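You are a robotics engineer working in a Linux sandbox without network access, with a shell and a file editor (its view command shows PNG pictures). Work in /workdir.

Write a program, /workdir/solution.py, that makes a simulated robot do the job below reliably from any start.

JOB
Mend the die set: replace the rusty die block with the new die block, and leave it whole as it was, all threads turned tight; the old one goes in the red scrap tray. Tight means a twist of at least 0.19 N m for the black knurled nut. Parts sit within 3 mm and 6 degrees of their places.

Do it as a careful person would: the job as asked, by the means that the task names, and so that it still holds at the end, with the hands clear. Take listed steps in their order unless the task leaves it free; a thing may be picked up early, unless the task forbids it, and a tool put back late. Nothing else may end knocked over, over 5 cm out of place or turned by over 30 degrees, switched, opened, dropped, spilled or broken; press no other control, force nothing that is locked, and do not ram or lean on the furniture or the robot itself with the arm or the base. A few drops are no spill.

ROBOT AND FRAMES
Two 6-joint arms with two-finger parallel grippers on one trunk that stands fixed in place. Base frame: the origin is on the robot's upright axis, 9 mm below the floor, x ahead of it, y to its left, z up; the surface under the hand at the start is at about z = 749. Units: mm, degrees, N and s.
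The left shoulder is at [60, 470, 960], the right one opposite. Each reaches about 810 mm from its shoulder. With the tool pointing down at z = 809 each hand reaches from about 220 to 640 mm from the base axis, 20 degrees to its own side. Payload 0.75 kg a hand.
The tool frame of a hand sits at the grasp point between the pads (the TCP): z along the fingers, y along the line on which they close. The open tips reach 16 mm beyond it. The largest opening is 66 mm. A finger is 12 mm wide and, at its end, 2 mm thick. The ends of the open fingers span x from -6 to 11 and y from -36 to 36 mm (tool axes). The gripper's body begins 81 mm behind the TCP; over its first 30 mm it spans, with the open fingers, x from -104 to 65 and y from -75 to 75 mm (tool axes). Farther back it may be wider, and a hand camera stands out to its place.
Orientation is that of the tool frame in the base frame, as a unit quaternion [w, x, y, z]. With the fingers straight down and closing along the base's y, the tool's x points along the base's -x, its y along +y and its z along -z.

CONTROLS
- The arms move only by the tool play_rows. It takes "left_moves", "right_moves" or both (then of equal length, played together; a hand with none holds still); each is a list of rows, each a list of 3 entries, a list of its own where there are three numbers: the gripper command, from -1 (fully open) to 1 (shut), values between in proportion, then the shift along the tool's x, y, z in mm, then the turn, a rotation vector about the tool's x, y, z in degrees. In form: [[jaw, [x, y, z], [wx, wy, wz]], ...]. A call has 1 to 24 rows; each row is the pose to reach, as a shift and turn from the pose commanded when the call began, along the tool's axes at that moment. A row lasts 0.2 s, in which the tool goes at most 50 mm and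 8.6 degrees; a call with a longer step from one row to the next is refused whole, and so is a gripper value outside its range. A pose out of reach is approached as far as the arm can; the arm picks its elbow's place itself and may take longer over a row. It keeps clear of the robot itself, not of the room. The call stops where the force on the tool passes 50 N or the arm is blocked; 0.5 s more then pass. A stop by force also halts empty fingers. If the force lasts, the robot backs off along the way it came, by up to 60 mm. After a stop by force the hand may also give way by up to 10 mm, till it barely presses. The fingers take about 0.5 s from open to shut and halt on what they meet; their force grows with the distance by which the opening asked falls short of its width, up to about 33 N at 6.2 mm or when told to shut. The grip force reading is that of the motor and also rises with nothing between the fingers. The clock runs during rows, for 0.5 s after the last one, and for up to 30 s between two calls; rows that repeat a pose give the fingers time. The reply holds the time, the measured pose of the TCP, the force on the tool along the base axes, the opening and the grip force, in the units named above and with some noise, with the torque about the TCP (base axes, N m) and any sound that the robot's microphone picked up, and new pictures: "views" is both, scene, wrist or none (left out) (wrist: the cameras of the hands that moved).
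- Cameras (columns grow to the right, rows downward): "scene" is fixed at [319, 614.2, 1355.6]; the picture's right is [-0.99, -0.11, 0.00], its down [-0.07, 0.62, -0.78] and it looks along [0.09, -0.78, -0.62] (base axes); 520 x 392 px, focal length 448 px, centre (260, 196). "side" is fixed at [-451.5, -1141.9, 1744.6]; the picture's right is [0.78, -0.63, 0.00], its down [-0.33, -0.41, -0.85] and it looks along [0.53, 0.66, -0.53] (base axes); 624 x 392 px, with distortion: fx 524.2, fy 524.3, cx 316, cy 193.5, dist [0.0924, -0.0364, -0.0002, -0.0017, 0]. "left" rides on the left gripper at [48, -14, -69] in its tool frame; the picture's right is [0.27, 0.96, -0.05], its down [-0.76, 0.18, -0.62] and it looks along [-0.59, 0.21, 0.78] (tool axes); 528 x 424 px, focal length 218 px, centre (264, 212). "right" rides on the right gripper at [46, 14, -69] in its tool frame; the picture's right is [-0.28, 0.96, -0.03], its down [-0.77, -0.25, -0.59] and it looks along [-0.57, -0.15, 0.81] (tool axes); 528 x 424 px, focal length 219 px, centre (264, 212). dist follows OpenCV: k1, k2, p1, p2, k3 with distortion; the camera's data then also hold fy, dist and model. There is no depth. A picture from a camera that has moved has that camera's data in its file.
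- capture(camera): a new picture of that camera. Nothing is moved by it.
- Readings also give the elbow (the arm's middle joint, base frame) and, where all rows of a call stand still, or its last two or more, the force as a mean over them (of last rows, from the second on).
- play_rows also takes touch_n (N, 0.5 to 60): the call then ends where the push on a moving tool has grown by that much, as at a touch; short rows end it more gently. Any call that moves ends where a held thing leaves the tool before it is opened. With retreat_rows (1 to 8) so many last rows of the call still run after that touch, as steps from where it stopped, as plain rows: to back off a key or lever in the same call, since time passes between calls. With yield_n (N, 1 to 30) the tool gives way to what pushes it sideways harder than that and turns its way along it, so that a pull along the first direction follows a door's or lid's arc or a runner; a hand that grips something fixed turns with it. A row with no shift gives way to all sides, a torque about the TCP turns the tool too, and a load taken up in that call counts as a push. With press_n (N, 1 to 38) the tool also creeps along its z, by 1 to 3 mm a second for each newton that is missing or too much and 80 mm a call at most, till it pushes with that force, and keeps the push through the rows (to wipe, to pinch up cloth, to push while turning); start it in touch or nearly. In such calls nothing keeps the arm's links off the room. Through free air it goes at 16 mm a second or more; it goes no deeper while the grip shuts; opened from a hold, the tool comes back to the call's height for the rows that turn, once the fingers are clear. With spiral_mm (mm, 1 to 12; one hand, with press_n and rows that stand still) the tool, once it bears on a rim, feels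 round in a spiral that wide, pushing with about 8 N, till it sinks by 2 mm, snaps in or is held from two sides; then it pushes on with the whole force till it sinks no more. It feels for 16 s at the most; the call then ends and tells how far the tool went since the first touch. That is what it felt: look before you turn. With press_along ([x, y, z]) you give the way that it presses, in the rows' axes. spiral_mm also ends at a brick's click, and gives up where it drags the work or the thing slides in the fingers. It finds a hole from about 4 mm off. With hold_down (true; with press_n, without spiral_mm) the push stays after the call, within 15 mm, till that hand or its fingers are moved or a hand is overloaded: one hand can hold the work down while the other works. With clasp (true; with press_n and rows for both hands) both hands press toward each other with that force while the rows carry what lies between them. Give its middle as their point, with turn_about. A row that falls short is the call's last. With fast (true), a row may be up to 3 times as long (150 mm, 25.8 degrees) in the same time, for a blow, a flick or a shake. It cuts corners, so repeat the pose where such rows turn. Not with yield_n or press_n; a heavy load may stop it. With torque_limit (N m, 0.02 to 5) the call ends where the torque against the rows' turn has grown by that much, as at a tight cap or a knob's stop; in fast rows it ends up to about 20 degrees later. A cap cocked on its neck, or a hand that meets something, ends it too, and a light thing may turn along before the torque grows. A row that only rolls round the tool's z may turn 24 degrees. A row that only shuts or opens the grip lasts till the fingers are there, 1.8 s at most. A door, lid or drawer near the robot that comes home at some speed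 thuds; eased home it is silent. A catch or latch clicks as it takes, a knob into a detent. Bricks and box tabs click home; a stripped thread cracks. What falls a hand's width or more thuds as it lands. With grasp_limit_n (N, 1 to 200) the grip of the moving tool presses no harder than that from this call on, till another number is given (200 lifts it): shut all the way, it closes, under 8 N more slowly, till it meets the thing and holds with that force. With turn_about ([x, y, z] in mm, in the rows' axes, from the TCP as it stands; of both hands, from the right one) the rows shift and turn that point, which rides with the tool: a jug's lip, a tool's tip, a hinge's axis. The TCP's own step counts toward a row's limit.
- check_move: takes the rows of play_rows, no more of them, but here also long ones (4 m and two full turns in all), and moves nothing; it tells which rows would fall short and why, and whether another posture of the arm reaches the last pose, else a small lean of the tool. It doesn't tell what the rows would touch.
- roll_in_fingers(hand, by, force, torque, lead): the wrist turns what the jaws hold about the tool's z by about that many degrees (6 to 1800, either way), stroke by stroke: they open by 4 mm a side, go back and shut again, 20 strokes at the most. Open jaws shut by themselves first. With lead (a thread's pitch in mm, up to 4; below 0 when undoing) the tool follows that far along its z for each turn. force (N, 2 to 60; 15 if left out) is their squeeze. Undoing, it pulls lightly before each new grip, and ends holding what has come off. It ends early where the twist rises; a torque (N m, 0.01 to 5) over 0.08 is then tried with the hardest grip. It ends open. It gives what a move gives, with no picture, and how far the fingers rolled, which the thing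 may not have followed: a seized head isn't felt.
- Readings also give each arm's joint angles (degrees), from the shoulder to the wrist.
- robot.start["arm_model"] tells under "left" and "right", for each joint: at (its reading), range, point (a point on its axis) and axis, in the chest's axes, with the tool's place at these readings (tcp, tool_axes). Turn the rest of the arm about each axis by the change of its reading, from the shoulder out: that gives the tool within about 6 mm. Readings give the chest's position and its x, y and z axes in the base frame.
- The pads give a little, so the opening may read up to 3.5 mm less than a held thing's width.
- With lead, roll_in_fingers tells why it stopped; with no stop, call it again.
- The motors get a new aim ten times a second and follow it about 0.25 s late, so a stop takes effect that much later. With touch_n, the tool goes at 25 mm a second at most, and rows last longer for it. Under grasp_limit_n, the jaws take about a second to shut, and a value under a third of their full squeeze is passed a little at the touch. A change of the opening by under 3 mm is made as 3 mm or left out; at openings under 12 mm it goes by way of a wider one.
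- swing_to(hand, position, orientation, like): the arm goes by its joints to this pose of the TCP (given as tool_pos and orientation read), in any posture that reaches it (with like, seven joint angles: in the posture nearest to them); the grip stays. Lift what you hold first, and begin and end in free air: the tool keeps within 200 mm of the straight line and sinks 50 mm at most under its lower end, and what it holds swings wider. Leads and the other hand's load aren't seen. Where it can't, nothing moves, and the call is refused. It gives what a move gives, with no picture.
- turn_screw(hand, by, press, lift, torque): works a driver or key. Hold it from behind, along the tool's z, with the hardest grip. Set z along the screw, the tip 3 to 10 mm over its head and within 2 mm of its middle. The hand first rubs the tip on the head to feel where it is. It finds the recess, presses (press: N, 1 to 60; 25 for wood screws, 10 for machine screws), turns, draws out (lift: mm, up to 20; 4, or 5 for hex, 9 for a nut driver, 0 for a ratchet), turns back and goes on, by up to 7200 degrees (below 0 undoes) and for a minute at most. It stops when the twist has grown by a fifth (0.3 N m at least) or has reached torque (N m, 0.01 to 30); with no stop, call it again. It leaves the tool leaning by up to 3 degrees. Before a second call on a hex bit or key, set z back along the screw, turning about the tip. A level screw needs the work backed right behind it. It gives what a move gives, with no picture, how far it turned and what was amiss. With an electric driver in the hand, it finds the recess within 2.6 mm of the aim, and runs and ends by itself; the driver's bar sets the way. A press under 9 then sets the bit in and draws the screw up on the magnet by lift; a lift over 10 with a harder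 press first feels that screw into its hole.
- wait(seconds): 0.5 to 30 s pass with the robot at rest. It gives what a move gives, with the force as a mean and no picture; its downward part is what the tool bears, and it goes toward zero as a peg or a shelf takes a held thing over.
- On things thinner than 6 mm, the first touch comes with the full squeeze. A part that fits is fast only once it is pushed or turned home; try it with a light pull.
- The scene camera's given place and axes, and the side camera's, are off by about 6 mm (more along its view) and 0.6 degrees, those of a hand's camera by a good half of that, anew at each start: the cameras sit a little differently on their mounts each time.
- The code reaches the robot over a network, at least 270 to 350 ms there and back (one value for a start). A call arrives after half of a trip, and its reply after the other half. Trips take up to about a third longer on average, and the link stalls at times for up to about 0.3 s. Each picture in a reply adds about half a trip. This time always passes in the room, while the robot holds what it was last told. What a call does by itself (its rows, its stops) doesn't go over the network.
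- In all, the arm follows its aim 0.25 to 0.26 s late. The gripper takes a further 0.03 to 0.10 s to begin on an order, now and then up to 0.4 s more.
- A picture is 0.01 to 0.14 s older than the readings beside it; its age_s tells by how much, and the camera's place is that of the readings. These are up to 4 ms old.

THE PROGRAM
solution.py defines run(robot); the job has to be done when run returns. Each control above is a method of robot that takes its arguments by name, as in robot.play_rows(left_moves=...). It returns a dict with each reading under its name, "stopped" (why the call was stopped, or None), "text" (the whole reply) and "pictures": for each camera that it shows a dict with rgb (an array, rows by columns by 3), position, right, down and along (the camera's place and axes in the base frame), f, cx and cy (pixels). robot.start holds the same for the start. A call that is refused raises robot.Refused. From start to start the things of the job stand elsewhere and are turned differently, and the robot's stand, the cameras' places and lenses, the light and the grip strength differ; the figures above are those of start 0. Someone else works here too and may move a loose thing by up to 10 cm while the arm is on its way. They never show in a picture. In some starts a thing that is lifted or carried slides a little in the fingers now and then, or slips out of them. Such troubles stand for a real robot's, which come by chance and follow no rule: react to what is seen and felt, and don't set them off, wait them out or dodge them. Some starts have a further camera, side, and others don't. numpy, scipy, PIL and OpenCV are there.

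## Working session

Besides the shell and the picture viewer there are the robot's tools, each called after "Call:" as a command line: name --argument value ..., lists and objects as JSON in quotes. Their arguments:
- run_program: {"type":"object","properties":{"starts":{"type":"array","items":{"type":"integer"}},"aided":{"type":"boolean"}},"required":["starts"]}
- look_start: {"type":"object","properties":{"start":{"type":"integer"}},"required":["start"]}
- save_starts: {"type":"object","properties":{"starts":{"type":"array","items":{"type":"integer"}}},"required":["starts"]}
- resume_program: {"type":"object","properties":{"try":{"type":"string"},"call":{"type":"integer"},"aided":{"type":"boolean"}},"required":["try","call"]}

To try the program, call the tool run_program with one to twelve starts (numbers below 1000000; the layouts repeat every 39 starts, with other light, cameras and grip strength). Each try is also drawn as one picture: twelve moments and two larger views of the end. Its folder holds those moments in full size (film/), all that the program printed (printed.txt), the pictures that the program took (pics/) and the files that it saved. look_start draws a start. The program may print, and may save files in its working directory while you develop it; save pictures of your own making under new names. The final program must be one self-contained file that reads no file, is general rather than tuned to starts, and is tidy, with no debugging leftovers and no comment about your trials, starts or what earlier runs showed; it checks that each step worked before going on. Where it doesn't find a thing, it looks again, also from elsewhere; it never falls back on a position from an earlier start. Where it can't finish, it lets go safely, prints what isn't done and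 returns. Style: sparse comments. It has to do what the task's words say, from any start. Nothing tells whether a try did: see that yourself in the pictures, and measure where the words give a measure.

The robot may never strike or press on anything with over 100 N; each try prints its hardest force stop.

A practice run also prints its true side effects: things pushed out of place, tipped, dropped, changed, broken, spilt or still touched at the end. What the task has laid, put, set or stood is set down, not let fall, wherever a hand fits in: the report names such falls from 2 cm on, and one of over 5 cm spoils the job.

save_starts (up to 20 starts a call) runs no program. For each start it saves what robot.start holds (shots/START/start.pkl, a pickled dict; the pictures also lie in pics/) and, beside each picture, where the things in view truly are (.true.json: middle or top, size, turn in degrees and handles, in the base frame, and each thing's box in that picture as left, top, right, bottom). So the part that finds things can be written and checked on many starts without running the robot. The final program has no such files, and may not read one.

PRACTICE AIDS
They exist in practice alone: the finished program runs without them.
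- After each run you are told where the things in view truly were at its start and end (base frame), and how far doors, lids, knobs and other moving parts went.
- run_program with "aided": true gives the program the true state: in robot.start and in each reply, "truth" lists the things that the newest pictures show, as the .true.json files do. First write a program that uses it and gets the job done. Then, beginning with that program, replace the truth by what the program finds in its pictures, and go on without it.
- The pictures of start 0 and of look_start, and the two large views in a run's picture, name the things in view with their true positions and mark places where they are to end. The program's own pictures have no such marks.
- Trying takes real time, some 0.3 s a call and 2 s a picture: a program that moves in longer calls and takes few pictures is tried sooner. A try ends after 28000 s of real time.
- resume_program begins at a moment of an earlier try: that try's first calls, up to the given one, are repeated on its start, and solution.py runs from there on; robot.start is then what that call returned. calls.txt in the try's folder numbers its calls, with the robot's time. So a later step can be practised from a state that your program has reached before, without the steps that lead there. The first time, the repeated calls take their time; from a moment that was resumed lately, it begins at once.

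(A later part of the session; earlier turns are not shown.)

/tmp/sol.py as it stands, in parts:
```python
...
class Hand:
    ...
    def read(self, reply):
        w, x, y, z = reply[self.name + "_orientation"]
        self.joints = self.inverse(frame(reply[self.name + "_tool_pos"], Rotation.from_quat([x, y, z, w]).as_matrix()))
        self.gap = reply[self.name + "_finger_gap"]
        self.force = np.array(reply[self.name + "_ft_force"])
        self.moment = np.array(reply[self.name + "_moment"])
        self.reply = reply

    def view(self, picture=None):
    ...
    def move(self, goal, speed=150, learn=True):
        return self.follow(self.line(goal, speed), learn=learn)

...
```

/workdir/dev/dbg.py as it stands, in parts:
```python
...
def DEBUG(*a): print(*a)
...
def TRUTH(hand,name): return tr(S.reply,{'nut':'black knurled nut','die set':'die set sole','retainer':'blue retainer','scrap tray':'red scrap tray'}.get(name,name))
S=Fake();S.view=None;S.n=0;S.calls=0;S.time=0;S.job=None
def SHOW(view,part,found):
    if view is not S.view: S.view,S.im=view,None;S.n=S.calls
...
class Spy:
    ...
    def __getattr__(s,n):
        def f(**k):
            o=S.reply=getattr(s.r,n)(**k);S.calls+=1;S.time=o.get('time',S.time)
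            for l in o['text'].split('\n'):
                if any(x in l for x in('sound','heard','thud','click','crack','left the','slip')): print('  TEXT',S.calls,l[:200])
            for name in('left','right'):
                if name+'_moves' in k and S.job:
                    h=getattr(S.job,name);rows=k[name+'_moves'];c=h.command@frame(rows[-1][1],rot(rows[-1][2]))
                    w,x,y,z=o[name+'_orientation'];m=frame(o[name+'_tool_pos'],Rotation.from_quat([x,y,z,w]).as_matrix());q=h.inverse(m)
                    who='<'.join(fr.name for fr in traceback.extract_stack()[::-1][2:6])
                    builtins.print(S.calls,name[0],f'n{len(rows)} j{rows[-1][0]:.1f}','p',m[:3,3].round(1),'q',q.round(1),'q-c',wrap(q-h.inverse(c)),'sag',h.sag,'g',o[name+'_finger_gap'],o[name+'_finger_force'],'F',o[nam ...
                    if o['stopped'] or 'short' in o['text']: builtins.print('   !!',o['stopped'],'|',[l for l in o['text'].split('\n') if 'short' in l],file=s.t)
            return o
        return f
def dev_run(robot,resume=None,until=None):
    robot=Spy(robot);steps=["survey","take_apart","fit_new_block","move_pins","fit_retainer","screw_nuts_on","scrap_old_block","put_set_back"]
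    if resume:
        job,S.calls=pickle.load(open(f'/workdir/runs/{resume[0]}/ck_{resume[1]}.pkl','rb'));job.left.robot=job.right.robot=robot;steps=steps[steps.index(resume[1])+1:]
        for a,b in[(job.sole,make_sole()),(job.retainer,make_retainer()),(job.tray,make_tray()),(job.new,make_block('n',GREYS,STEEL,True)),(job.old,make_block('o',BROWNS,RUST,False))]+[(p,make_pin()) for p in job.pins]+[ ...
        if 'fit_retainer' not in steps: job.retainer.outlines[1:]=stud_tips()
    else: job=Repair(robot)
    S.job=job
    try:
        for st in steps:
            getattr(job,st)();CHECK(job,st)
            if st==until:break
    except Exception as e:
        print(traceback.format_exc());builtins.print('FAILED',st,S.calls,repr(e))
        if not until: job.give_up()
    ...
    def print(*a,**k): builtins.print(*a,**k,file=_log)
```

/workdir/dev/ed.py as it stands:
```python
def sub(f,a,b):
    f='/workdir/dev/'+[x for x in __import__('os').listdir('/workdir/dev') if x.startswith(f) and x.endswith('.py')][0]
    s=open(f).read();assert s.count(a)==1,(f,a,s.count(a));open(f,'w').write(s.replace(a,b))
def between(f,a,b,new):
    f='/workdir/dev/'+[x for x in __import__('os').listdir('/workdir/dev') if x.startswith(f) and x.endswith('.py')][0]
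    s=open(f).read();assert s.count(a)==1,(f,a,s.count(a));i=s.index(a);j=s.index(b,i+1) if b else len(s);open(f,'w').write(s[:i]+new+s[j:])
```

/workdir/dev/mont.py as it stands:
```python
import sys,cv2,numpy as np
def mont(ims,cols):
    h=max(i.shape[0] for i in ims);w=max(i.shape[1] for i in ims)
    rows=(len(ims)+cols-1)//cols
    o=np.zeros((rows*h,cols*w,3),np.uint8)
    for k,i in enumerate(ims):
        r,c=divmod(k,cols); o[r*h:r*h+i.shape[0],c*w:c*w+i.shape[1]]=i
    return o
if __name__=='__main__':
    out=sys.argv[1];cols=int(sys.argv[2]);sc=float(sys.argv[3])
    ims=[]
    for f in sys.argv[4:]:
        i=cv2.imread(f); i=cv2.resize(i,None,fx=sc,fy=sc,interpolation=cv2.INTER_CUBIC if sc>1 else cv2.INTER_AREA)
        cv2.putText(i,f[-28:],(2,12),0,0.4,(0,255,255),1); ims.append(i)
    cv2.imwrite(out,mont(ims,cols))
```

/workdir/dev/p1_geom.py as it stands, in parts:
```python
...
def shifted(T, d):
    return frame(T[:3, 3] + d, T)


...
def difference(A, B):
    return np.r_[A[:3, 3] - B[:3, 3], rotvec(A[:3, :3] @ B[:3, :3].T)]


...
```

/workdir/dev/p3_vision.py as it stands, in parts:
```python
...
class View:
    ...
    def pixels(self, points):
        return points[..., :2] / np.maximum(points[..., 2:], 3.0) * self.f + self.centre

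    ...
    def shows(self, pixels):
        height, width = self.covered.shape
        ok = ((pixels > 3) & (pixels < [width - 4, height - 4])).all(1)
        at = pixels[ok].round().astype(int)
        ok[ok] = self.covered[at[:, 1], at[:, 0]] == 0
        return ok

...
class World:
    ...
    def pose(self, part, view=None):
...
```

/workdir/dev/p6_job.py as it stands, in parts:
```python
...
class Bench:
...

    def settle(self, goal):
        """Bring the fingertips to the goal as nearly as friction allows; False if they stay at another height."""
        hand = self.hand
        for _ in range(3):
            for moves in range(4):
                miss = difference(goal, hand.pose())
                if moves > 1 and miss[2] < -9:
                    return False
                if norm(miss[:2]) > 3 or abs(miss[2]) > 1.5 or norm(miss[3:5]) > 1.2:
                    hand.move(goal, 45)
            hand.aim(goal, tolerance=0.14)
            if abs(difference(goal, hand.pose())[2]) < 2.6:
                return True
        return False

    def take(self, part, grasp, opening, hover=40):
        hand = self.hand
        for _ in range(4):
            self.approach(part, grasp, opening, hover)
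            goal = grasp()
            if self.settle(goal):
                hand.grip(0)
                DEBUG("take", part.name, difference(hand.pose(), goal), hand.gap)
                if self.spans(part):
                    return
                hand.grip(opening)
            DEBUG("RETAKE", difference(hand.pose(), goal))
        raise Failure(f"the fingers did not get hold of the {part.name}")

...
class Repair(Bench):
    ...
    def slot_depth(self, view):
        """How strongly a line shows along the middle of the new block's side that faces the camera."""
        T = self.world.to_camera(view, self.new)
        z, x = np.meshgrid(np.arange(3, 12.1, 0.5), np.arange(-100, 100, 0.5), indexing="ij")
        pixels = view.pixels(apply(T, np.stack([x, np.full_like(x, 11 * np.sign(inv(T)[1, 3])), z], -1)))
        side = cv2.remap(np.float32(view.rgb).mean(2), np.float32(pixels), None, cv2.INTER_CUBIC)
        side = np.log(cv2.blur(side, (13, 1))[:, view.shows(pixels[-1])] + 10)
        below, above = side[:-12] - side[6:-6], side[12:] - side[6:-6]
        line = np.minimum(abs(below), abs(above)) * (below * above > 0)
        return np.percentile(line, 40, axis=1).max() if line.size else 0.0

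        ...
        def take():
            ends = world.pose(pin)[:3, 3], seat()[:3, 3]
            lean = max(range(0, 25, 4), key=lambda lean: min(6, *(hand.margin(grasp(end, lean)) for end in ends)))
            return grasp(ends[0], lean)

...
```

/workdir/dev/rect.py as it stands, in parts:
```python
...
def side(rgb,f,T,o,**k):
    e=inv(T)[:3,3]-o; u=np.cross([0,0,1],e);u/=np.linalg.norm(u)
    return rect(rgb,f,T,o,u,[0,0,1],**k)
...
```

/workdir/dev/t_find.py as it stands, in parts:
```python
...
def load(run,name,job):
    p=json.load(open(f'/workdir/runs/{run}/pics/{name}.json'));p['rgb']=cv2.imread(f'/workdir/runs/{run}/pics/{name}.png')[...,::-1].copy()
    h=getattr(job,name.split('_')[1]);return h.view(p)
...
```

```bash
cd /workdir && python dev/summ.py 028 900; grep -H "^slot" runs/028*/log.txt | cut -c6-60; grep -B3 -A3 "^STOP" runs/028_start112/log.txt | cut -c1-220; grep -B2 -A1 '!!' runs/028_start112/trace.txt | cut -c1-290
```

```text
start78 [29, 121, 41, 44, 83, 24, 217, 39, 15] lines 8 on 2 snug ['1440', '1440']
      342:SITS retainer None 92 125 True ; 559:FOUND die set [-9, -2, 0, 0, 0, -2]
start80 [38, 152, 37, 40, 74, 25, 270, 38, 21] lines 8 on 2 snug ['1680', '1680']
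      636:SITS nut None 48 67 True ; 636:FOUND die set [9, -2, 0, 0, 0, 0]
start85 [33, 127, 36, 44, 80, 31, 207, 38, 20] lines 8 on 2 snug ['1220', '1220', '1240']
      558:FOUND die set [14, -4, 0, 0, 0, 5]
start90 [37, 133, 37, 47, 80, 38, 191, 39, 15] lines 9 on 2 snug ['1220', '1220', '1240']
      372:SITS retainer None 62 115 True ; 563:FOUND die set [-8, -5, 0, 0, 0, 0]
start91 [21, 140, 38, 43, 72, 27, 253, 40, 2] lines 8 on 2 snug ['1580', '1580']
      468:SITS nut None 38 67 True ; 594:SITS nut None 50 67 True ; 594:FOUND die set [-9, -3, 0, 0, 0, 1]
start98 [19, 133, 33, 45, 88, 28, 189, 48, 3] lines 8 on 2 snug ['1200', '1220']
      437:LOST nut; 437:FOUND nut [45, 9, 0, 0, 0, -42]; 535:SITS nut None 49 67 True 
start104 [32, 108, 33, 82, 77, 23, 219, 59, 18] lines 8 on 2 snug ['1340', '1340']
      185:RETAKE; 592:TEXT 604 stopped in row 4 (left hand): the held thing left; 592:STOP; 592:DROPPED; 608:LOST rusty
start106 [35, 135, 36, 47, 92, 29, 197, 35, 23] lines 8 on 2 snug ['1200', '1200', '1220']
      571:SITS nut None 49 67 True ; 571:FOUND die set [17, -6, 0, 0, 0, 1]
start107 [32, 125, 37, 39, 76, 24, 221, 34, 16] lines 8 on 2 snug ['1480', '1460']
      445:SITS nut None 45 67 True ; 554:SITS nut None 47 67 True 
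start109 [29, 172, 33, 37, 70, 23, 294, 37, 17] lines 8 on 2 snug ['1940', '1960']
      658:FOUND die set [-12, -9, 0, 0, 0, 1]
start111 [58, 217, 39, 45, 71, 26, 263, 27, 17] lines 8 on 2 snug ['1640', '1640']
start112 [29, 146, 33, 51, 89, 29, 264, 39, 17] lines 8 on 2 snug ['1660', '1660']
      212:LOST new; 212:FOUND new die block [-22, 39, -3, 3, 0, 1]; 389:STOP
028_start104/log.txt:slot [0. 0.] [ 404.77 -326.08 -170
028_start106/log.txt:slot [1.1 nan] [ 401.39 -330.93   
028_start107/log.txt:slot [0.25 0.48] [ 403.84 -377.57 
028_start109/log.txt:slot [0. 0.] [ 480.61 -305.21 -168
028_start111/log.txt:slot [0.   0.02] [ 433.12 -347.39 
028_start112/log.txt:slot [0. 0.] [ 426.59 -295.63  138
028_start78/log.txt:slot [0. 0.] [ 434.81 -345.53  147.
028_start80/log.txt:slot [0.31 0.56] [ 497.45 -407.97  
028_start85/log.txt:slot [0. 0.] [ 502.57 -380.46  133.
028_start90/log.txt:slot [0. 0.] [ 472.08 -273.77 -174.
028_start91/log.txt:slot [0.26 0.5 ] [ 509.54 -439.6   
028_start98/log.txt:slot [0.2  0.62] [ 507.8  -230.26  
   f389 nut:38/43 [-0.05 -0.1  -0.07 -0.09 -0.43 -0.  ]
   f389 die:164/164(x20/20) new:56/56(x2/2) retainer:85/117(x31/31) 
  line [-0.65 -1.29 -2.87 -0.23  0.47 -0.02] [-0.08  0.17  0.06]
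STOP 397 stopped in row 4 (right hand): the force on the tool passed its limit at 50 N (the reading [-0.7 -0.8  0.1] [-0.12 -0.34  0.02]
  on [-0.34  0.4  -0.95 -0.07 -0.06 -0.1 ] [-0.7 -0.8  0.1]
  rolled -2.048693100889068 [ 0.02 -0.01  0.01] []
  rise -0.1 -10.0 24.4
396 r n2 j1.0 p [ 376.4 -110.3  826.5] q [  49.5   34.1   85.6   -2.3   60.  -149.3] q-c [ 0.09  0.53 -0.1  -0.19  0.25  0.3 ] sag [0.   0.45 0.   0.   0.1  0.  ] g 24.3 33.4 F [1.3, 1.5, -1.2] M [-0.29, 0.08, 0.06] follow<aim<line_up<start_nut
397 r n6 j1.0 p [ 375.4 -111.2  822.7] q [  49.5   34.6   85.7   -2.2   60.  -149.2] q-c [-0.03 -1.09  0.03  0.13  0.13  0.03] sag [0.   0.45 0.   0.   0.1  0.  ] g 24.4 33.2 F [-0.7, -0.8, 0.1] M [-0.12, -0.34, 0.02] follow<lower<start_nut<<lambda>
   !! stopped in row 4 (right hand): the force on the tool passed its limit at 50 N (the readings are from after the stop); the commanded pose is now the measured one | []
398 r n22 j1.0 p [ 378.2 -114.   821.7] q [ 49.4  34.8  85.4  -3.2  60.3 149.6] q-c [-0.09 -0.82 -0.21 -0.35  0.23 -0.55] sag [0.   0.45 0.   0.   0.1  0.  ] g 24.4 32.5 F [-3.5, -4.6, 7.8] M [0.02, -0.01, 0.01] follow<roll<start_nut<<lambda>
```

```bash
cd /workdir && sed -n '/take_apart done/,/fit_new_block done/p;/screw_nuts_on done/,/scrap_old_block done/p' runs/028_start104/log.txt | cut -c1-200; grep -E "^(60[1-6]) " runs/028_start104/trace.txt | cut -c1-260; grep -E "^(1[5-9][0-9]) " runs/028_start104/trace.txt | awk '{print}' | sed 's/ q \[.*\] g / g /' | cut -c1-170 | sed -n 1,48p
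```

```text
== take_apart done: call 173 t 314 k 0.951
   f177 new:237/238(x119/120) 
   f181 new:238/238(x120/120) 
slot [0. 0.] [ 404.77 -326.08 -170.03]
   f185 new:193/193(x92/92) 
RETAKE [ 1.12  0.65  3.24  0.18 -0.29 -0.06]
   f210 new:196/196(x92/92) 
take new die block [ 1.37  0.55  2.16  0.13 -0.26  0.04] 20.7
   f238 new:169/175(x92/92) [ 0.35 -0.03  0.61  0.08 -0.4   0.22]
   f238 die:76/76(x7/7) 
   f240 new:171/175(x92/92) [ 0.41 -0.06  0.53  0.16 -0.35  0.21]
   f240 die:119/120(x8/8) 
  line [-0.05 -0.62 -1.99 -0.07  0.68  0.11] [-0.08 -0.   -0.07]
  enter 4.7 [0.2 0.8 0.6]
   f246 new:170/174(x91/92) [ 0.43 -0.07  0.51  0.23 -0.34  0.2 ]
   f246 die:107/111(x9/9) 
  line [-0.84 -0.72 -4.36 -0.1   0.73  0.14] [ 0.06 -0.06 -0.17]
  enter 2.8 [3.1 2.7 1.2]
  enter 7.0 [-10.4 -10.2  -2.5]
  seat [-1.76 -1.11  0.34 -0.02  0.22  0.05] [ 3.4  4.9 12.1]
   f255 die:163/170(x26/29) 
SITS new die block None 160 161 True [-0.33  0.41  0.1  -0.12 -0.01  0.09]
== fit_new_block done: call 255 t 434 k 0.951
== screw_nuts_on done: call 574 t 925 k 0.952
cand die set [ 422. -155.] -54 ['213/222 x31/40', '0/0 x0/0'] 115
cand die set [ 412. -163.] -53 ['162/178 x21/29', '60/61 x2/2'] 106
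cand die set [ 415. -155.] -54 ['164/178 x23/29', '60/61 x2/2'] 108
FOUND die set [ 0.74 -2.1  -0.25  0.11  0.06  1.42] []
   f581 die:137/137(x20/20) retainer:47/74(x5/10) nut:56/67 nut:66/67 
   f583 die:135/139(x15/15) new:32/48(x0/0) retainer:71/87(x7/10) nut:56/67 nut:55/62 
cand scrap tray [502. 215.] 16 ['225/228 x81/84'] 96
cand scrap tray [510. 219.] 16 ['183/185 x60/61'] 58
FOUND scrap tray [  505.69   216.49 -9999.86     0.01     0.02    15.84] []
   f592 rusty:171/174(x86/86) 
take rusty die block [ 0.67 -1.52  2.84 -0.19  0.07 -0.15] 20.8
nearer [-72.05  95.96   0.02  -0.17   0.16   0.  ]
slid [ 0.17 -0.    0.48  0.   -0.   -0.2 ] [-1.67  1.18 -1.53  0.1   0.04 -0.14] [  7.  -12.   -3.5] 20.8
overreach 0
  TEXT 604 stopped in row 4 (left hand): the held thing left the tool; the commanded pose is now the measured one
STOP 604 stopped in row 4 (left hand): the held thing left the tool; the commanded pose is now the  [-4.9  7.5 -0.1] [-0.31 -0.15  0.01]
the rusty die block slipped out of the fingers
DROPPED 604 [374.8   46.44 795.24]
   f608 rusty:59/188(x17/99) 
   f608 rusty:31/194(x14/99) 
LOST rusty die block
cand rusty die block [371.  45.] -48 ['252/252 x134/134'] 114
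cand rusty die block [374.  45.] -48 ['252/252 x134/134'] 89
FOUND rusty die block [-1.59  1.8   0.32  0.14 -0.01 -0.2 ] []
   f616 rusty:181/181(x92/92) 
take rusty die block [ 0.17 -0.62  1.44 -0.1   0.02 -0.23] 20.8
nearer [ 0.    0.   -0.38 -0.25  0.06  0.  ]
overreach 0
   f627 rusty:137/170(x85/92) [-0.24 -0.02 -0.06 -0.09 -0.11 -0.23]
   f627 scrap:61/61(x6/6) 
set rusty die block [ 0.63 -0.11  2.55 -0.03 -0.2   0.24] 20.8
   f633 rusty:181/181(x93/93) 
== scrap_old_block done: call 633 t 1048 k 0.950
601 l n17 j1.0 p [375.4  40.3 765.7] q [-55.2  38.9  95.2  10.6  21.8 -13.6] q-c [-0.21  1.78 -0.94 -0.26  0.75  0.33] sag [0.   0.45 0.   0.   0.1  0.  ] g 20.8 33.2 F [8.3, -11.6, -5.8] M [0.27, 0.1, 0.06] follow<<genexpr><drag<carry_to_tray
602 l n3 j1.0 p [374.4  43.  765.4] q [-55.1  38.6  96.1  10.8  21.  -13.8] q-c [-0.31  1.41 -0.5  -0.09  0.03  0.31] sag [0.   0.45 0.   0.   0.1  0.  ] g 20.8 33.2 F [7.0, -12.0, -3.5] M [0.41, 0.14, 0.0] follow<drag<carry_to_tray<persist
603 l n1 j1.0 p [374.4  43.1 765.4] q [-55.   38.6  96.1  10.3  21.1 -13.3] q-c [ 0.08  0.44 -0.01 -0.53  0.12  0.53] sag [0.   0.45 0.   0.   0.1  0.  ] g 20.8 32.5 F [1.9, -3.8, -0.7] M [0.31, 0.03, 0.04] follow<relax<drag<carry_to_tray
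604 l n4 j1.0 p [374.5  41.6 795.3] q [-55.1  34.8  96.1   8.7  24.2 -11.6] q-c [-0.04  1.66  0.06 -0.57  0.23  0.63] sag [0.   1.57 0.53 0.   0.1  0.  ] g 0.0 25.2 F [-4.9, 7.5, -0.1] M [-0.31, -0.15, 0.01] follow<move<lift<carry_to_tray
605 l n1 j1.0 p [375.   40.4 795.9] q [-55.   34.8  96.1   8.5  24.  -11.4] q-c [ 0.01  0.47 -0.06 -0.14 -0.19  0.16] sag [0.   0.45 0.   0.   0.1  0.  ] g 0.0 26.3 F [1.2, -3.2, 1.3] M [0.31, 0.12, 0.0] follow<relax<let_go<persist
606 l n3 j-1.0 p [375.1  40.1 796.1] q [-55.   34.8  96.1   8.5  23.8 -11.4] q-c [ 0.01  0.44 -0.01 -0.2  -0.37  0.2 ] sag [0.   0.45 0.   0.   0.1  0.  ] g 65.5 0.0 F [2.5, -4.3, 0.9] M [0.33, 0.12, 0.0] grip<let_go<persist<scrap_old_block
150 r n5 j1.0 p [ 350.5 -171.7  871.6] g 20.2 33.7 F [10.1, 11.6, -3.0] M [-0.34, 0.15, 0.08] follow<move<go<travel
151 r n5 j1.0 p [ 350.2 -172.2  782.5] g 20.2 32.9 F [1.0, -0.5, 3.1] M [-0.23, 0.27, -0.03] follow<move<go<travel
152 r n5 j1.0 p [ 350.3 -171.3  760.2] g 20.2 33.0 F [3.6, 2.7, 7.8] M [-0.53, 0.22, -0.03] follow<move<set_down<take_off
153 r n1 j1.0 p [ 350.3 -171.4  760.2] g 20.2 32.9 F [-4.9, -3.0, -0.4] M [0.01, -0.31, 0.0] follow<relax<let_go<set_down
154 r n3 j-0.3 p [ 351.2 -172.4  760.4] g 44.2 0.1 F [-2.8, -2.9, -2.2] M [0.24, -0.28, -0.02] grip<let_go<set_down<take_off
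155 r n4 j-0.3 p [ 351.4 -172.7  806.8] g 44.2 0.0 F [-1.8, -1.2, -8.5] M [0.28, -0.29, 0.01] follow<move<let_go<set_down
156 r n3 j-0.4 p [ 352.6 -172.1  853.3] g 47.2 0.0 F [-0.2, -1.9, -7.8] M [0.29, -0.25, 0.0] follow<move<go<travel
157 r n4 j-0.4 p [ 422.  -144.6  851.9] g 47.2 0.1 F [-11.9, -8.7, -0.4] M [0.12, -0.32, -0.05] follow<move<go<travel
158 r n3 j-0.4 p [ 423.6 -145.7  812.7] g 47.2 0.0 F [3.0, 2.8, 4.3] M [-0.27, 0.28, 0.08] follow<move<go<travel
160 r n6 j-0.4 p [ 421.5 -146.8  770.3] g 47.2 0.0 F [-1.8, -1.4, 4.0] M [-0.26, 0.27, 0.1] follow<move<settle<take
161 r n2 j-0.4 p [ 425.9 -143.2  774.6] g 47.2 0.0 F [3.3, 1.7, -4.9] M [-0.15, 0.32, 0.05] follow<move<settle<take
162 r n2 j-0.4 p [ 423.  -144.8  772.5] g 47.2 0.1 F [11.1, 8.4, -5.1] M [0.05, 0.04, -0.03] follow<move<settle<take
163 r n3 j1.0 p [ 422.7 -145.   772.4] g 20.8 33.2 F [7.4, 5.6, 0.3] M [0.08, -0.08, -0.08] grip<take<take_off<<lambda>
164 r n4 j1.0 p [ 423.2 -144.6  794.5] g 20.8 33.0 F [-1.4, -0.8, -12.5] M [0.29, -0.29, -0.08] follow<move<lift<take_off
165 r n6 j1.0 p [ 423.4 -144.6  833.7] g 20.8 33.0 F [-1.3, -1.6, -13.6] M [0.27, -0.28, -0.08] follow<move<go<lift
167 r n5 j1.0 p [ 423.3 -144.3  868.9] g 20.8 32.9 F [-1.1, -1.6, -14.2] M [0.27, -0.27, -0.06] follow<move<go<travel
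168 r n6 j1.0 p [452.4 -41.  874.3] g 20.8 33.0 F [-20.1, -19.9, -6.4] M [0.31, -0.22, -0.03] follow<move<go<travel
169 r n5 j1.0 p [453.5 -42.2 784.3] g 20.8 33.2 F [-0.8, -2.2, -0.2] M [-0.27, 0.21, 0.06] follow<move<go<travel
170 r n4 j1.0 p [453.2 -41.8 762.7] g 20.8 33.7 F [-17.3, -18.2, 2.1] M [0.12, -0.34, -0.13] follow<move<set_down<take_off
171 r n1 j1.0 p [453.1 -41.8 762.7] g 20.8 32.8 F [4.5, 4.7, -0.1] M [-0.13, 0.26, 0.01] follow<relax<let_go<set_down
172 r n3 j-0.3 p [453.1 -41.9 762.7] g 43.8 0.0 F [-2.1, -4.3, 0.0] M [0.05, -0.03, -0.03] grip<let_go<set_down<take_off
173 r n4 j-0.3 p [450.6 -44.9 798.7] g 43.8 0.2 F [-3.2, -3.0, -6.8] M [0.32, -0.24, -0.05] follow<move<let_go<set_down
174 r n3 j-0.3 p [450.5 -44.6 852.9] g 43.8 0.0 F [-4.7, -5.1, -6.0] M [0.34, -0.2, -0.07] follow<move<go<travel
175 r n8 j-0.3 p [ 415.3 -339.5  858.5] g 43.8 0.1 F [13.2, 2.6, -2.5] M [-0.08, 0.37, 0.15] follow<move<go<travel
176 r n2 j-0.3 p [ 415.  -342.8  823.8] g 43.8 0.1 F [2.6, 0.3, 4.5] M [-0.02, 0.37, 0.19] follow<move<go<travel
178 r n2 j-0.3 p [ 414.7 -341.7  852.4] g 43.8 0.0 F [-2.0, -0.6, -7.9] M [0.06, -0.36, -0.13] follow<move<go<travel
179 r n3 j-0.3 p [ 413.6 -357.4  850.1] g 43.8 0.0 F [2.6, 2.0, 3.4] M [-0.23, -0.35, -0.08] follow<move<go<travel
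180 r n2 j-0.3 p [ 412.4 -356.9  819.3] g 43.8 0.0 F [2.7, 0.2, 4.6] M [0.08, 0.32, 0.24] follow<move<go<travel
182 r n2 j-0.2 p [ 412.8 -356.3  851.3] g 39.8 0.0 F [-2.5, -0.1, -9.1] M [-0.05, -0.35, -0.21] follow<move<go<travel
183 r n18 j-0.2 p [ 414.5 -325.5  852.8] g 39.8 0.0 F [12.0, 3.9, -2.9] M [-0.1, 0.41, 0.0] follow<move<go<travel
184 r n3 j-0.2 p [ 414.6 -326.9  802.8] g 39.8 0.2 F [2.6, 1.8, 4.9] M [-0.21, 0.33, 0.05] follow<move<go<travel
186 r n6 j-0.2 p [ 415.4 -323.7  766.1] g 40.0 0.3 F [-0.8, -1.2, 15.9] M [-0.49, 0.49, -0.02] follow<move<settle<take
187 r n2 j-0.2 p [ 417.5 -322.8  766.1] g 39.9 0.0 F [-11.7, -4.4, 11.1] M [-0.15, -0.22, -0.02] follow<move<settle<take
188 r n2 j-0.2 p [ 417.6 -322.8  766.1] g 40.0 1.0 F [5.5, 1.7, 18.8] M [-0.67, 0.54, -0.06] follow<move<settle<take
189 r n2 j-0.2 p [ 417.6 -322.8  766.1] g 40.0 0.5 F [5.0, 2.4, 18.6] M [-0.73, 0.53, -0.06] follow<move<settle<take
190 r n2 j-0.2 p [ 414.7 -323.8  766.4] g 39.8 0.1 F [-4.1, -1.6, -0.3] M [0.19, -0.36, 0.01] follow<aim<settle<take
191 r n2 j-0.2 p [ 418.3 -322.5  766.4] g 39.8 0.0 F [6.5, 2.3, 1.4] M [-0.09, 0.39, -0.07] follow<aim<settle<take
192 r n2 j-0.2 p [ 416.2 -323.6  766.4] g 39.8 0.1 F [1.1, 1.1, -1.5] M [0.14, -0.32, -0.04] follow<aim<settle<take
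193 r n2 j-0.2 p [ 415.4 -323.5  766.6] g 39.8 0.1 F [1.1, 1.6, -0.5] M [-0.08, -0.03, 0.04] follow<aim<settle<take
194 r n2 j-0.2 p [ 415.8 -323.4  766.6] g 39.8 0.0 F [4.6, 1.8, 0.0] M [-0.07, 0.39, -0.08] follow<aim<settle<take
195 r n2 j-0.2 p [ 416.4 -323.8  766.1] g 39.6 0.1 F [8.8, 5.7, 15.4] M [-0.44, 0.45, -0.12] follow<move<settle<take
196 r n2 j-0.2 p [ 416.4 -323.7  766.1] g 39.8 0.0 F [7.3, 3.0, 17.6] M [-0.54, 0.53, -0.1] follow<move<settle<take
197 r n2 j-0.2 p [ 416.4 -323.7  766. ] g 39.8 0.2 F [4.7, 1.6, 19.0] M [-0.57, 0.53, -0.09] follow<move<settle<take
198 r n2 j-0.2 p [ 416.5 -323.7  766. ] g 39.8 0.1 F [2.9, 1.9, 20.3] M [-0.55, 0.54, -0.08] follow<move<settle<take
199 r n2 j-0.2 p [ 416.4 -323.6  766.3] g 39.9 0.4 F [0.8, 0.1, 5.6] M [-0.18, -0.29, 0.01] follow<aim<settle<take
```

```bash
cd /workdir && python dev/mont.py /tmp/m.png 2 0.7 runs/028_start104/f177.jpg runs/028_start104/f185.jpg runs/028_start104/f210.jpg runs/028_start104/f608.jpg
```

```text
(no output)
```

View /tmp/m.png

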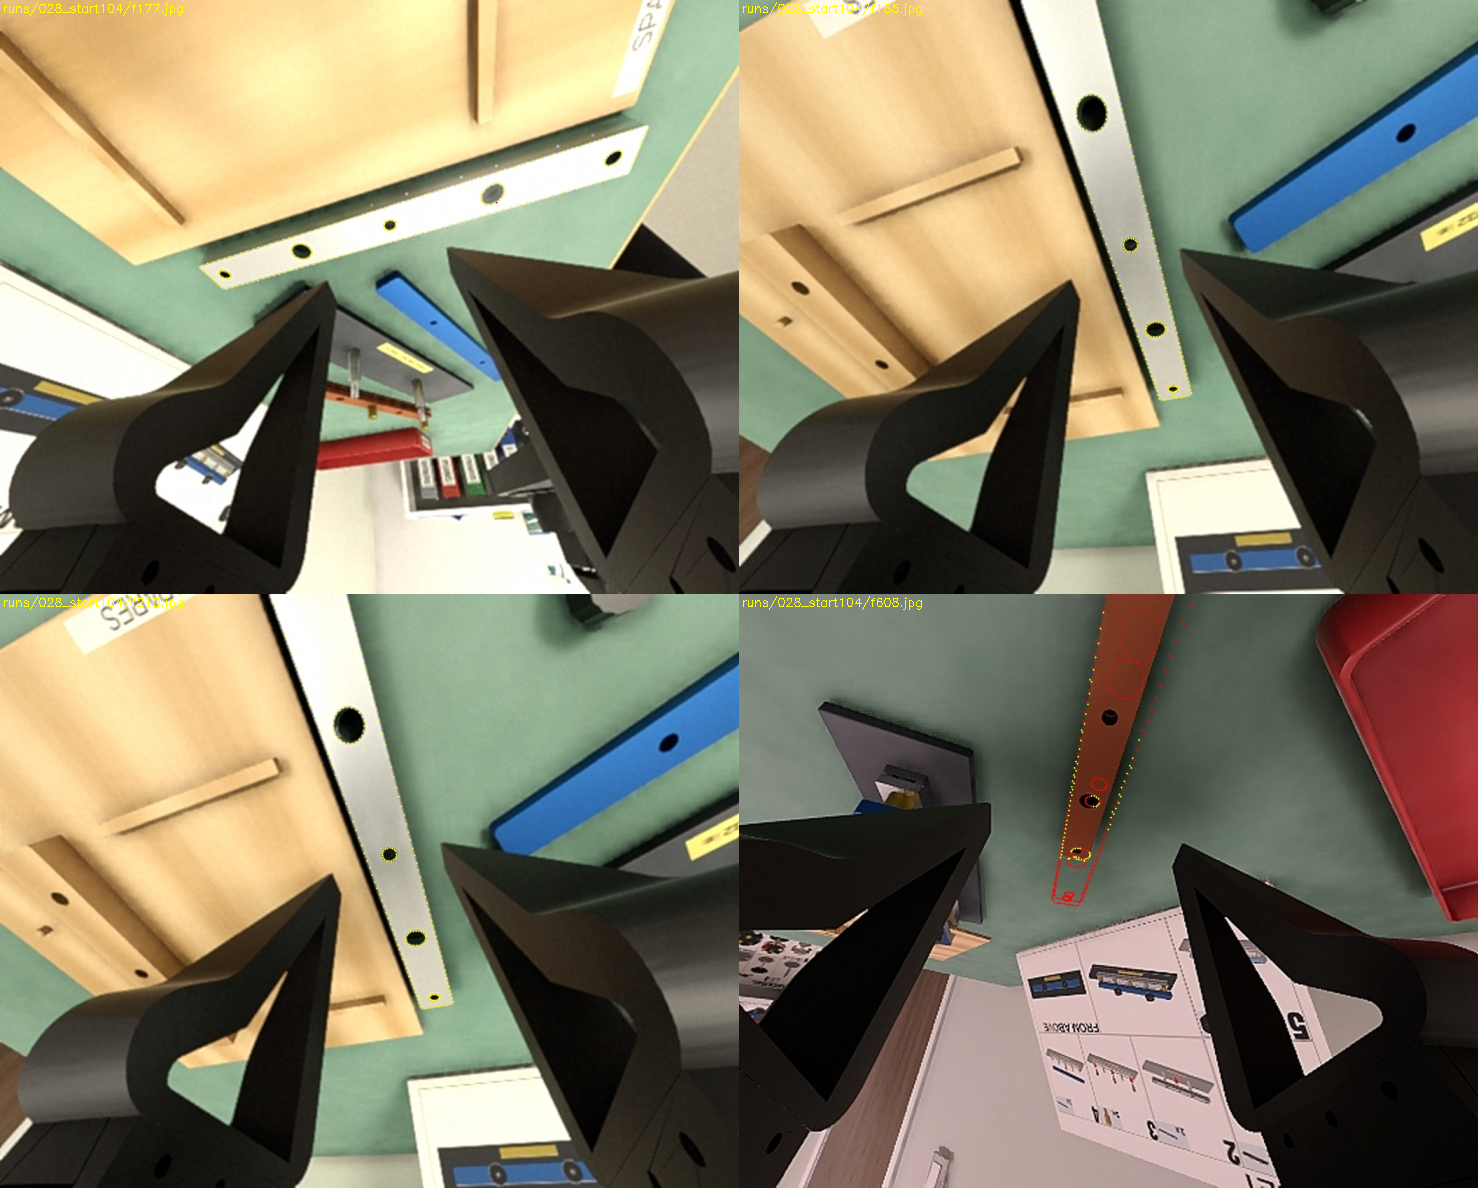

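```bash
cd /workdir/dev && cat > /tmp/e.py <<'E'
from ed import *
sub('p6','''side = np.log(cv2.blur(side, (13, 1))[:, view.shows(pixels[-1])] + 10)''','''side = np.log(cv2.blur(side.clip(0), (13, 1))[:, view.shows(pixels[-1])] + 10)''')
between('p6','    def settle(','    def take(','''    def settle(self, goal, leeway=0.0):
        """Bring the fingertips to the goal, or up to leeway higher if they land on something; False if not."""
        hand = self.hand
        for _ in range(3):
            for moves in range(4):
                miss = difference(goal, hand.pose())
                if moves > 1 and miss[2] < -9:
                    return False
                if moves > 1 and -leeway < miss[2] < -1 and hand.force[2] > 12:
                    DEBUG("BLOCKED", miss)
                    goal, leeway = shifted(goal, (1 - miss[2]) * UP), 0
                    hand.move(shifted(goal, 3 * UP), 45)
                elif norm(miss[:2]) > 3 or abs(miss[2]) > 1.5 or norm(miss[3:5]) > 1.2:
                    hand.move(goal, 45)
            hand.aim(goal, tolerance=0.14)
            if abs(difference(goal, hand.pose())[2]) < 2.6:
                return True
        return False

''')
sub('p6','            if self.settle(goal):\n','            if self.settle(goal, part.size[2] / 3):\n')
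s=open('dbg.py').read()
s=s.replace('''            return o
        return f''','''            if n=='play_rows' and S.job and S.job.hand and S.job.hand.load is not None and [fr.name for fr in traceback.extract_stack()][-5:-3]==['lift','move']:
                h=S.job.hand;key=(S.step,h.load.name.split()[0])
                if key in INJECT and (S.step,id(h.load)) not in S.done:
                    S.done.add((S.step,id(h.load)));print('TEXT injected slip',key);z=[[0,0,0],[0,0,0]];j=1-2*(o[h.name+'_finger_gap']+7)/66
                    o=s.r.play_rows(**{h.name+'_moves':[[j,*z]]*5+[[1,*z]]*6});S.calls+=1
            return o
        return f''')
s=s.replace("            getattr(job,st)()","            S.step=st;getattr(job,st)()")
s=s.replace("S.job=None\n","S.job=None;S.done=set();INJECT=[]\n")
open('dbg.py','w').write(s)
E
PYTHONPATH=. python /tmp/e.py; cat stub.py; cat > ../solution.py <<'E'
import sys; sys.path.insert(0,'/workdir/dev')
import dbg
def run(robot):
    dbg.INJECT[:]=[('take_apart','nut'),('take_apart','retainer')]
    dbg.dev_run(robot,None,'take_apart')
E
```

```text
import sys; sys.path.insert(0,'/workdir/dev')
def run(robot):
    import dbg; dbg.dev_run(robot)
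```

Call:
run_program --starts '[85,90,98,106]' --aided true

```text
start 85: the program ran to its end; ended at 255 s after 140 calls; force stops 0; side effects: none; picture: runs/029_start85/film.png
truly, at the start (base frame, mm): die set sole middle [452.0, -51.0, 773.0], turned -110.0 degrees; new die block middle [503.0, -389.0, 764.0], turned 133.0 degrees; punch pin middle [485.0, 43.0, 771.0], turned -110.0 degrees; punch pin middle [452.0, -51.0, 771.0], turned -110.0 degrees; blue retainer middle [452.0, -51.0, 790.0], turned -110.0 degrees; black knurled nut middle [469.0, -4.0, 801.0], turned -1.0 degrees; black knurled nut middle [435.0, -98.0, 801.0], turned -25.0 degrees; rusty die block middle [452.0, -51.0, 763.0], turned -110.0 degrees; red scrap tray top [545.0, 234.0, 750.0], turned -82.0 degrees; red scrap tray middle [545.0, 234.0, 763.0], turned -82.0 degrees; spares board middle [424.0, -454.0, 757.0], turned -106.0 degrees; die set leaflet middle [733.0, -100.0, 879.0], turned -92.0 degrees
truly, at the end (base frame, mm): die set sole middle [378.0, -115.0, 773.0], turned -104.0 degrees; new die block middle [503.0, -389.0, 764.0], turned 133.0 degrees; punch pin middle [403.0, -18.0, 771.0], turned -104.0 degrees; blue retainer middle [378.0, -114.0, 790.0], turned -104.0 degrees; black knurled nut middle [395.0, -62.0, 803.0], turned 68.0 degrees; black knurled nut middle [366.0, -163.0, 801.0], turned -19.0 degrees; rusty die block middle [378.0, -115.0, 763.0], turned -104.0 degrees; red scrap tray top [545.0, 234.0, 750.0], turned -82.0 degrees; spares board middle [424.0, -454.0, 757.0], turned -106.0 degrees; red scrap tray middle [545.0, 234.0, 763.0], turned -82.0 degrees
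FAILED take_apart 140 Failure('the nut was not found')

start 90: the program ran to its end; ended at 572 s after 320 calls; force stops 0; side effects: none; picture: runs/029_start90/film.png
truly, at the start (base frame, mm): die set sole middle [491.0, -71.0, 775.0], turned -85.0 degrees; new die block middle [470.0, -276.0, 767.0], turned -175.0 degrees; punch pin middle [501.0, -181.0, 773.0], turned -85.0 degrees; blue retainer middle [491.0, -71.0, 793.0], turned -85.0 degrees; black knurled nut middle [486.0, -16.0, 806.0], turned -85.0 degrees; black knurled nut middle [496.0, -126.0, 806.0], turned -85.0 degrees; rusty die block middle [491.0, -71.0, 764.0], turned -85.0 degrees; red scrap tray top [382.0, 322.0, 750.0], turned -78.0 degrees; red scrap tray middle [382.0, 322.0, 764.0], turned -78.0 degrees; spares board middle [471.0, -358.0, 757.0], turned -85.0 degrees; die set leaflet middle [715.0, -5.0, 879.0], turned -88.0 degrees
truly, at the end (base frame, mm):

start 98: the program ran to its end; ended at 183 s after 105 calls; force stops 0; side effects: the hand isn't clear of ds bar; picture: runs/029_start98/film.png
truly, at the start (base frame, mm): die set sole middle [280.0, -21.0, 771.0], turned -94.0 degrees; new die block middle [503.0, -225.0, 751.0], turned -79.0 degrees; blue retainer middle [280.0, -21.0, 789.0], turned -94.0 degrees; black knurled nut middle [284.0, 31.0, 801.0], turned 147.0 degrees; black knurled nut middle [277.0, -73.0, 800.0], turned -94.0 degrees; rusty die block middle [280.0, -21.0, 761.0], turned -94.0 degrees; red scrap tray top [417.0, 275.0, 748.0], turned -82.0 degrees; red scrap tray middle [417.0, 275.0, 761.0], turned -82.0 degrees; die set leaflet middle [655.0, -43.0, 877.0], turned -91.0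 degrees; spares board middle [411.0, -389.0, 754.0], turned -146.0 degrees
truly, at the end (base frame, mm): die set sole middle [280.0, -22.0, 771.0], turned -94.0 degrees; new die block middle [503.0, -225.0, 751.0], turned -79.0 degrees; blue retainer middle [280.0, -22.0, 789.0], turned -94.0 degrees; black knurled nut middle [373.0, 86.0, 757.0], turned -90.0 degrees; black knurled nut middle [277.0, -73.0, 800.0], turned -94.0 degrees; rusty die block middle [280.0, -22.0, 761.0], turned -94.0 degrees; red scrap tray top [417.0, 275.0, 748.0], turned -82.0 degrees; red scrap tray middle [417.0, 275.0, 761.0], turned -82.0 degrees; die set leaflet middle [655.0, -43.0, 877.0], turned -91.0 degrees; spares board middle [411.0, -389.0, 754.0], turned -146.0 degrees
FAILED take_apart 105 Failure('the fingers did not get hold of the nut')

start 106: the program ran to its end; ended at 480 s after 265 calls; force stops 0; side effects: none; picture: runs/029_start106/film.png
truly, at the start (base frame, mm): die set sole middle [452.0, -39.0, 776.0], turned -65.0 degrees; new die block middle [404.0, -340.0, 767.0], turned -116.0 degrees; blue retainer middle [452.0, -39.0, 794.0], turned -65.0 degrees; black knurled nut middle [429.0, 9.0, 806.0], turned -65.0 degrees; black knurled nut middle [474.0, -88.0, 806.0], turned -3.0 degrees; rusty die block middle [452.0, -39.0, 765.0], turned -65.0 degrees; red scrap tray top [412.0, 243.0, 752.0], turned -82.0 degrees; red scrap tray middle [412.0, 243.0, 765.0], turned -82.0 degrees; spares board middle [505.0, -372.0, 759.0], turned -72.0 degrees; die set leaflet middle [742.0, -61.0, 881.0], turned -86.0 degrees
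truly, at the end (base frame, mm): die set sole middle [352.0, -115.0, 776.0], turned -91.0 degrees; new die block middle [404.0, -340.0, 767.0], turned -116.0 degrees; blue retainer middle [352.0, -115.0, 794.0], turned -91.0 degrees; black knurled nut middle [500.0, -169.0, 756.0], turned 81.0 degrees; black knurled nut middle [400.0, -151.0, 760.0], turned -145.0 degrees; rusty die block middle [352.0, -115.0, 765.0], turned -91.0 degrees; red scrap tray top [412.0, 243.0, 752.0], turned -82.0 degrees; red scrap tray middle [412.0, 243.0, 765.0], turned -82.0 degrees; spares board middle [505.0, -372.0, 759.0], turned -72.0 degrees
FAILED take_apart 265 Failure('the nut was not found')
```

```bash
cd /workdir && for s in 85 90 98 106; do echo "--- $s"; sed -n '/injected/,$p' runs/029_start$s/log.txt | grep -E "^(TEXT|SITS|FOUND|RETAKE|LOST|set|dbg)" | cut -c1-170|head -20; done; python dev/mont.py /tmp/m.png 2 1.3 $(for s in 85 90 98 106; do ls runs/029_start$s/film/* | tail -2|head -1; done); ls runs/029_start85/film
```

```text
--- 85
TEXT injected slip ('take_apart', 'nut')
SITS nut None 17 67 True [ 0.04 -0.17  0.45  0.03  0.01  0.  ]
SITS nut 0 7 67 True [ 0.08  0.15  0.41 -0.03  0.01  0.  ]
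SITS nut 60 11 67 True [ 0.04 -0.07 -0.19  0.02  0.01  0.  ]
dbg.Failure: the nut was not found
--- 90
TEXT injected slip ('take_apart', 'nut')
SITS nut None 61 67 True [ 0.07  0.13 -0.71 -0.04  0.02 -0.  ]
set nut [-0.53 -0.21 -0.34 -0.05 -0.    0.11] 25.4
TEXT injected slip ('take_apart', 'nut')
SITS nut None 58 67 True [-0.11 -0.06  0.25  0.01 -0.03 -0.  ]
LOST die set
LOST die set
FOUND die set [ 19.   -14.76  -0.12  -0.07  -0.05   4.69] [(378, -104, 775, -58, 0)]
set nut [-1.61 -1.39 -1.97 -0.45  0.38  0.22] 24.8
TEXT injected slip ('take_apart', 'retainer')
SITS retainer None 2 113 False [ 0.02 -0.03 -0.01  0.01 -0.    0.02]
SITS retainer 0 6 158 False [ 0.09 -0.02  0.02 -0.01 -0.02  0.07]
SITS retainer 60 2 90 False [-0.01 -0.03 -0.03  0.01  0.   -0.04]
FOUND retainer [58.26 33.7   0.68  1.06 -0.65  5.37] [(439, -67, 751, -52, 180)]
set retainer [ 0.67  1.09  0.41  0.33 -0.01  0.29] 21.6
set rusty die block [-0.34  1.44  1.81  0.22 -0.22  0.11] 22.5
--- 98
--- 106
TEXT injected slip ('take_apart', 'nut')
SITS nut None 57 67 True [ 0.07 -0.06  0.05 -0.01  0.03 -0.  ]
LOST die set
LOST die set
FOUND die set [-25.35 -12.35  -0.14   0.21   0.02  13.17] [(353, -115, 776, -91, 0)]
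set nut [-1.8  -0.37 -1.92 -0.17  0.42  0.21] 24.2
TEXT injected slip ('take_apart', 'nut')
SITS nut None 5 67 True [ 0.04  0.06 -0.24 -0.01  0.01  0.  ]
SITS nut 0 14 67 True [ 0.13  0.13  0.5  -0.04  0.03 -0.  ]
SITS nut 60 13 67 True [ 0.11 -0.24 -0.6   0.06  0.02 -0.  ]
dbg.Failure: the nut was not found
00_0s.png
01_25s.png
02_44s.png
03_60s.png
04_77s.png
05_96s.png
06_113s.png
07_134s.png
08_161s.png
09_191s.png
10_225s.png
11_255s.png
```

```bash
cd /workdir && sed -n '/survey done/,$p' runs/029_start98/log.txt | grep -v "^    \|^  File"| cut -c1-170|head -60; sed -n '/injected/,/^set/p' runs/029_start106/log.txt | cut -c1-170 | head -30
```

```text
== survey done: call 19 t 46 k 0.957
   f022 die:183/183(x20/20) retainer:93/97(x10/10) nut:53/67 nut:51/67 
take nut [-0.1  -0.13 -0.78  0.07 -0.01  0.12] 23.5
  rise 0.1 -6.6 23.5
   f030 die:161/161(x19/19) retainer:80/84(x10/10) nut:63/67 nut:56/67 
  rise 0.1 -8.0 23.5
   f042 die:161/161(x19/19) retainer:81/86(x10/10) nut:63/67 nut:56/67 
  rise 0.1 -6.2 23.1
   f054 die:158/162(x19/19) retainer:83/87(x10/10) nut:62/67 nut:55/67 
  rise 0.1 -3.9 23.1
   f062 die:162/162(x19/19) retainer:82/88(x10/10) nut:59/67 nut:57/67 
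  rise 0.4 -6.5 23.5
   f071 die:163/164(x20/20) retainer:84/89(x10/10) nut:10/67 nut:58/67 
   f080 die:178/179(x20/20) retainer:89/93(x10/10) nut:13/67 nut:54/67 
take nut [ 0.13 -1.11 -1.35  0.09 -0.19  0.14] 0.0
RETAKE [ 0.26 -1.52 -1.45 -0.15 -0.13 -0.04]
   f087 die:180/181(x20/20) retainer:90/94(x10/10) nut:11/67 nut:53/67 
take nut [-0.22 -0.24  0.22 -0.06  0.11 -0.1 ] 0.0
RETAKE [-0.1  -1.12 -0.95 -0.29  0.01 -0.02]
   f093 die:179/180(x20/20) retainer:90/94(x10/10) nut:18/67 nut:54/67 
take nut [ 0.57  0.27  1.15  0.45 -0.41 -0.06] 0.0
RETAKE [ 0.28  0.45  1.11  0.44 -0.25 -0.07]
   f100 die:179/180(x20/20) retainer:89/93(x10/10) nut:13/67 nut:53/67 
take nut [ 0.52  0.37  2.34 -0.34 -0.11  0.23] 0.0
RETAKE [ 1.04  1.3   3.29 -0.4  -0.36  0.21]
Traceback (most recent call last):
dbg.Failure: the fingers did not get hold of the nut

TEXT injected slip ('take_apart', 'nut')
the nut slipped out of the fingers
DROPPED 115 [380.72 -43.66 851.17]
   f119 die:137/137(x17/17) retainer:69/71(x10/10) 
SITS nut None 57 67 True [ 0.07 -0.06  0.05 -0.01  0.03 -0.  ]
   f123 die:153/153(x17/17) retainer:95/100(x10/10) nut:57/67 nut:55/67 
take nut [-0.04 -0.51 -0.22 -0.04  0.25 -0.26] 24.2
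  TEXT 127 stopped in row 10 (right hand): the held thing left the tool; the commanded pose is now the measured one
STOP 127 stopped in row 10 (right hand): the held thing left the tool; the commanded pose is now th [-0.4 -1.1  0.4] [-0.15  0.23  0.  ]
   f130 die:22/111(x1/14) retainer:9/93(x0/10) nut:23/67 nut:23/67 
   f130 die:23/107(x1/14) retainer:13/95(x0/10) nut:24/67 nut:29/67 
LOST die set
   f133 die:40/142(x2/13) retainer:13/96(x1/10) nut:20/67 nut:31/67 
   f133 die:41/144(x1/14) retainer:11/98(x0/10) nut:27/67 nut:25/67 
LOST die set
cand die set [ 347. -108.] -88 ['228/228 x46/46', '122/122 x20/20'] 161
cand die set [ 347. -107.] -89 ['219/221 x37/39', '120/121 x20/20'] 120
cand die set [ 344. -107.] -90 ['219/221 x37/39', '121/121 x20/20'] 121
FOUND die set [-25.35 -12.35  -0.14   0.21   0.02  13.17] [(353, -115, 776, -91, 0)]
   f141 die:118/118(x13/13) retainer:101/105(x10/12) nut:58/67 nut:42/67 
take nut [-0.11  0.25 -0.97 -0.16  0.23  0.05] 24.2
  rise 2.8 -7.4 24.2
set nut [-1.8  -0.37 -1.92 -0.17  0.42  0.21] 24.2
TEXT injected slip ('take_apart', 'nut')
the nut slipped out of the fingers
DROPPED 224 [ 345.91 -158.95  855.8 ]
   f228 die:177/179(x26/26) retainer:134/137(x27/29) 
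SITS nut None 5 67 True [ 0.04  0.06 -0.24 -0.01  0.01  0.  ]
   f231 die:170/170(x23/23) retainer:124/128(x20/24) 
SITS nut 0 14 67 True [ 0.13  0.13  0.5  -0.04  0.03 -0.  ]
```

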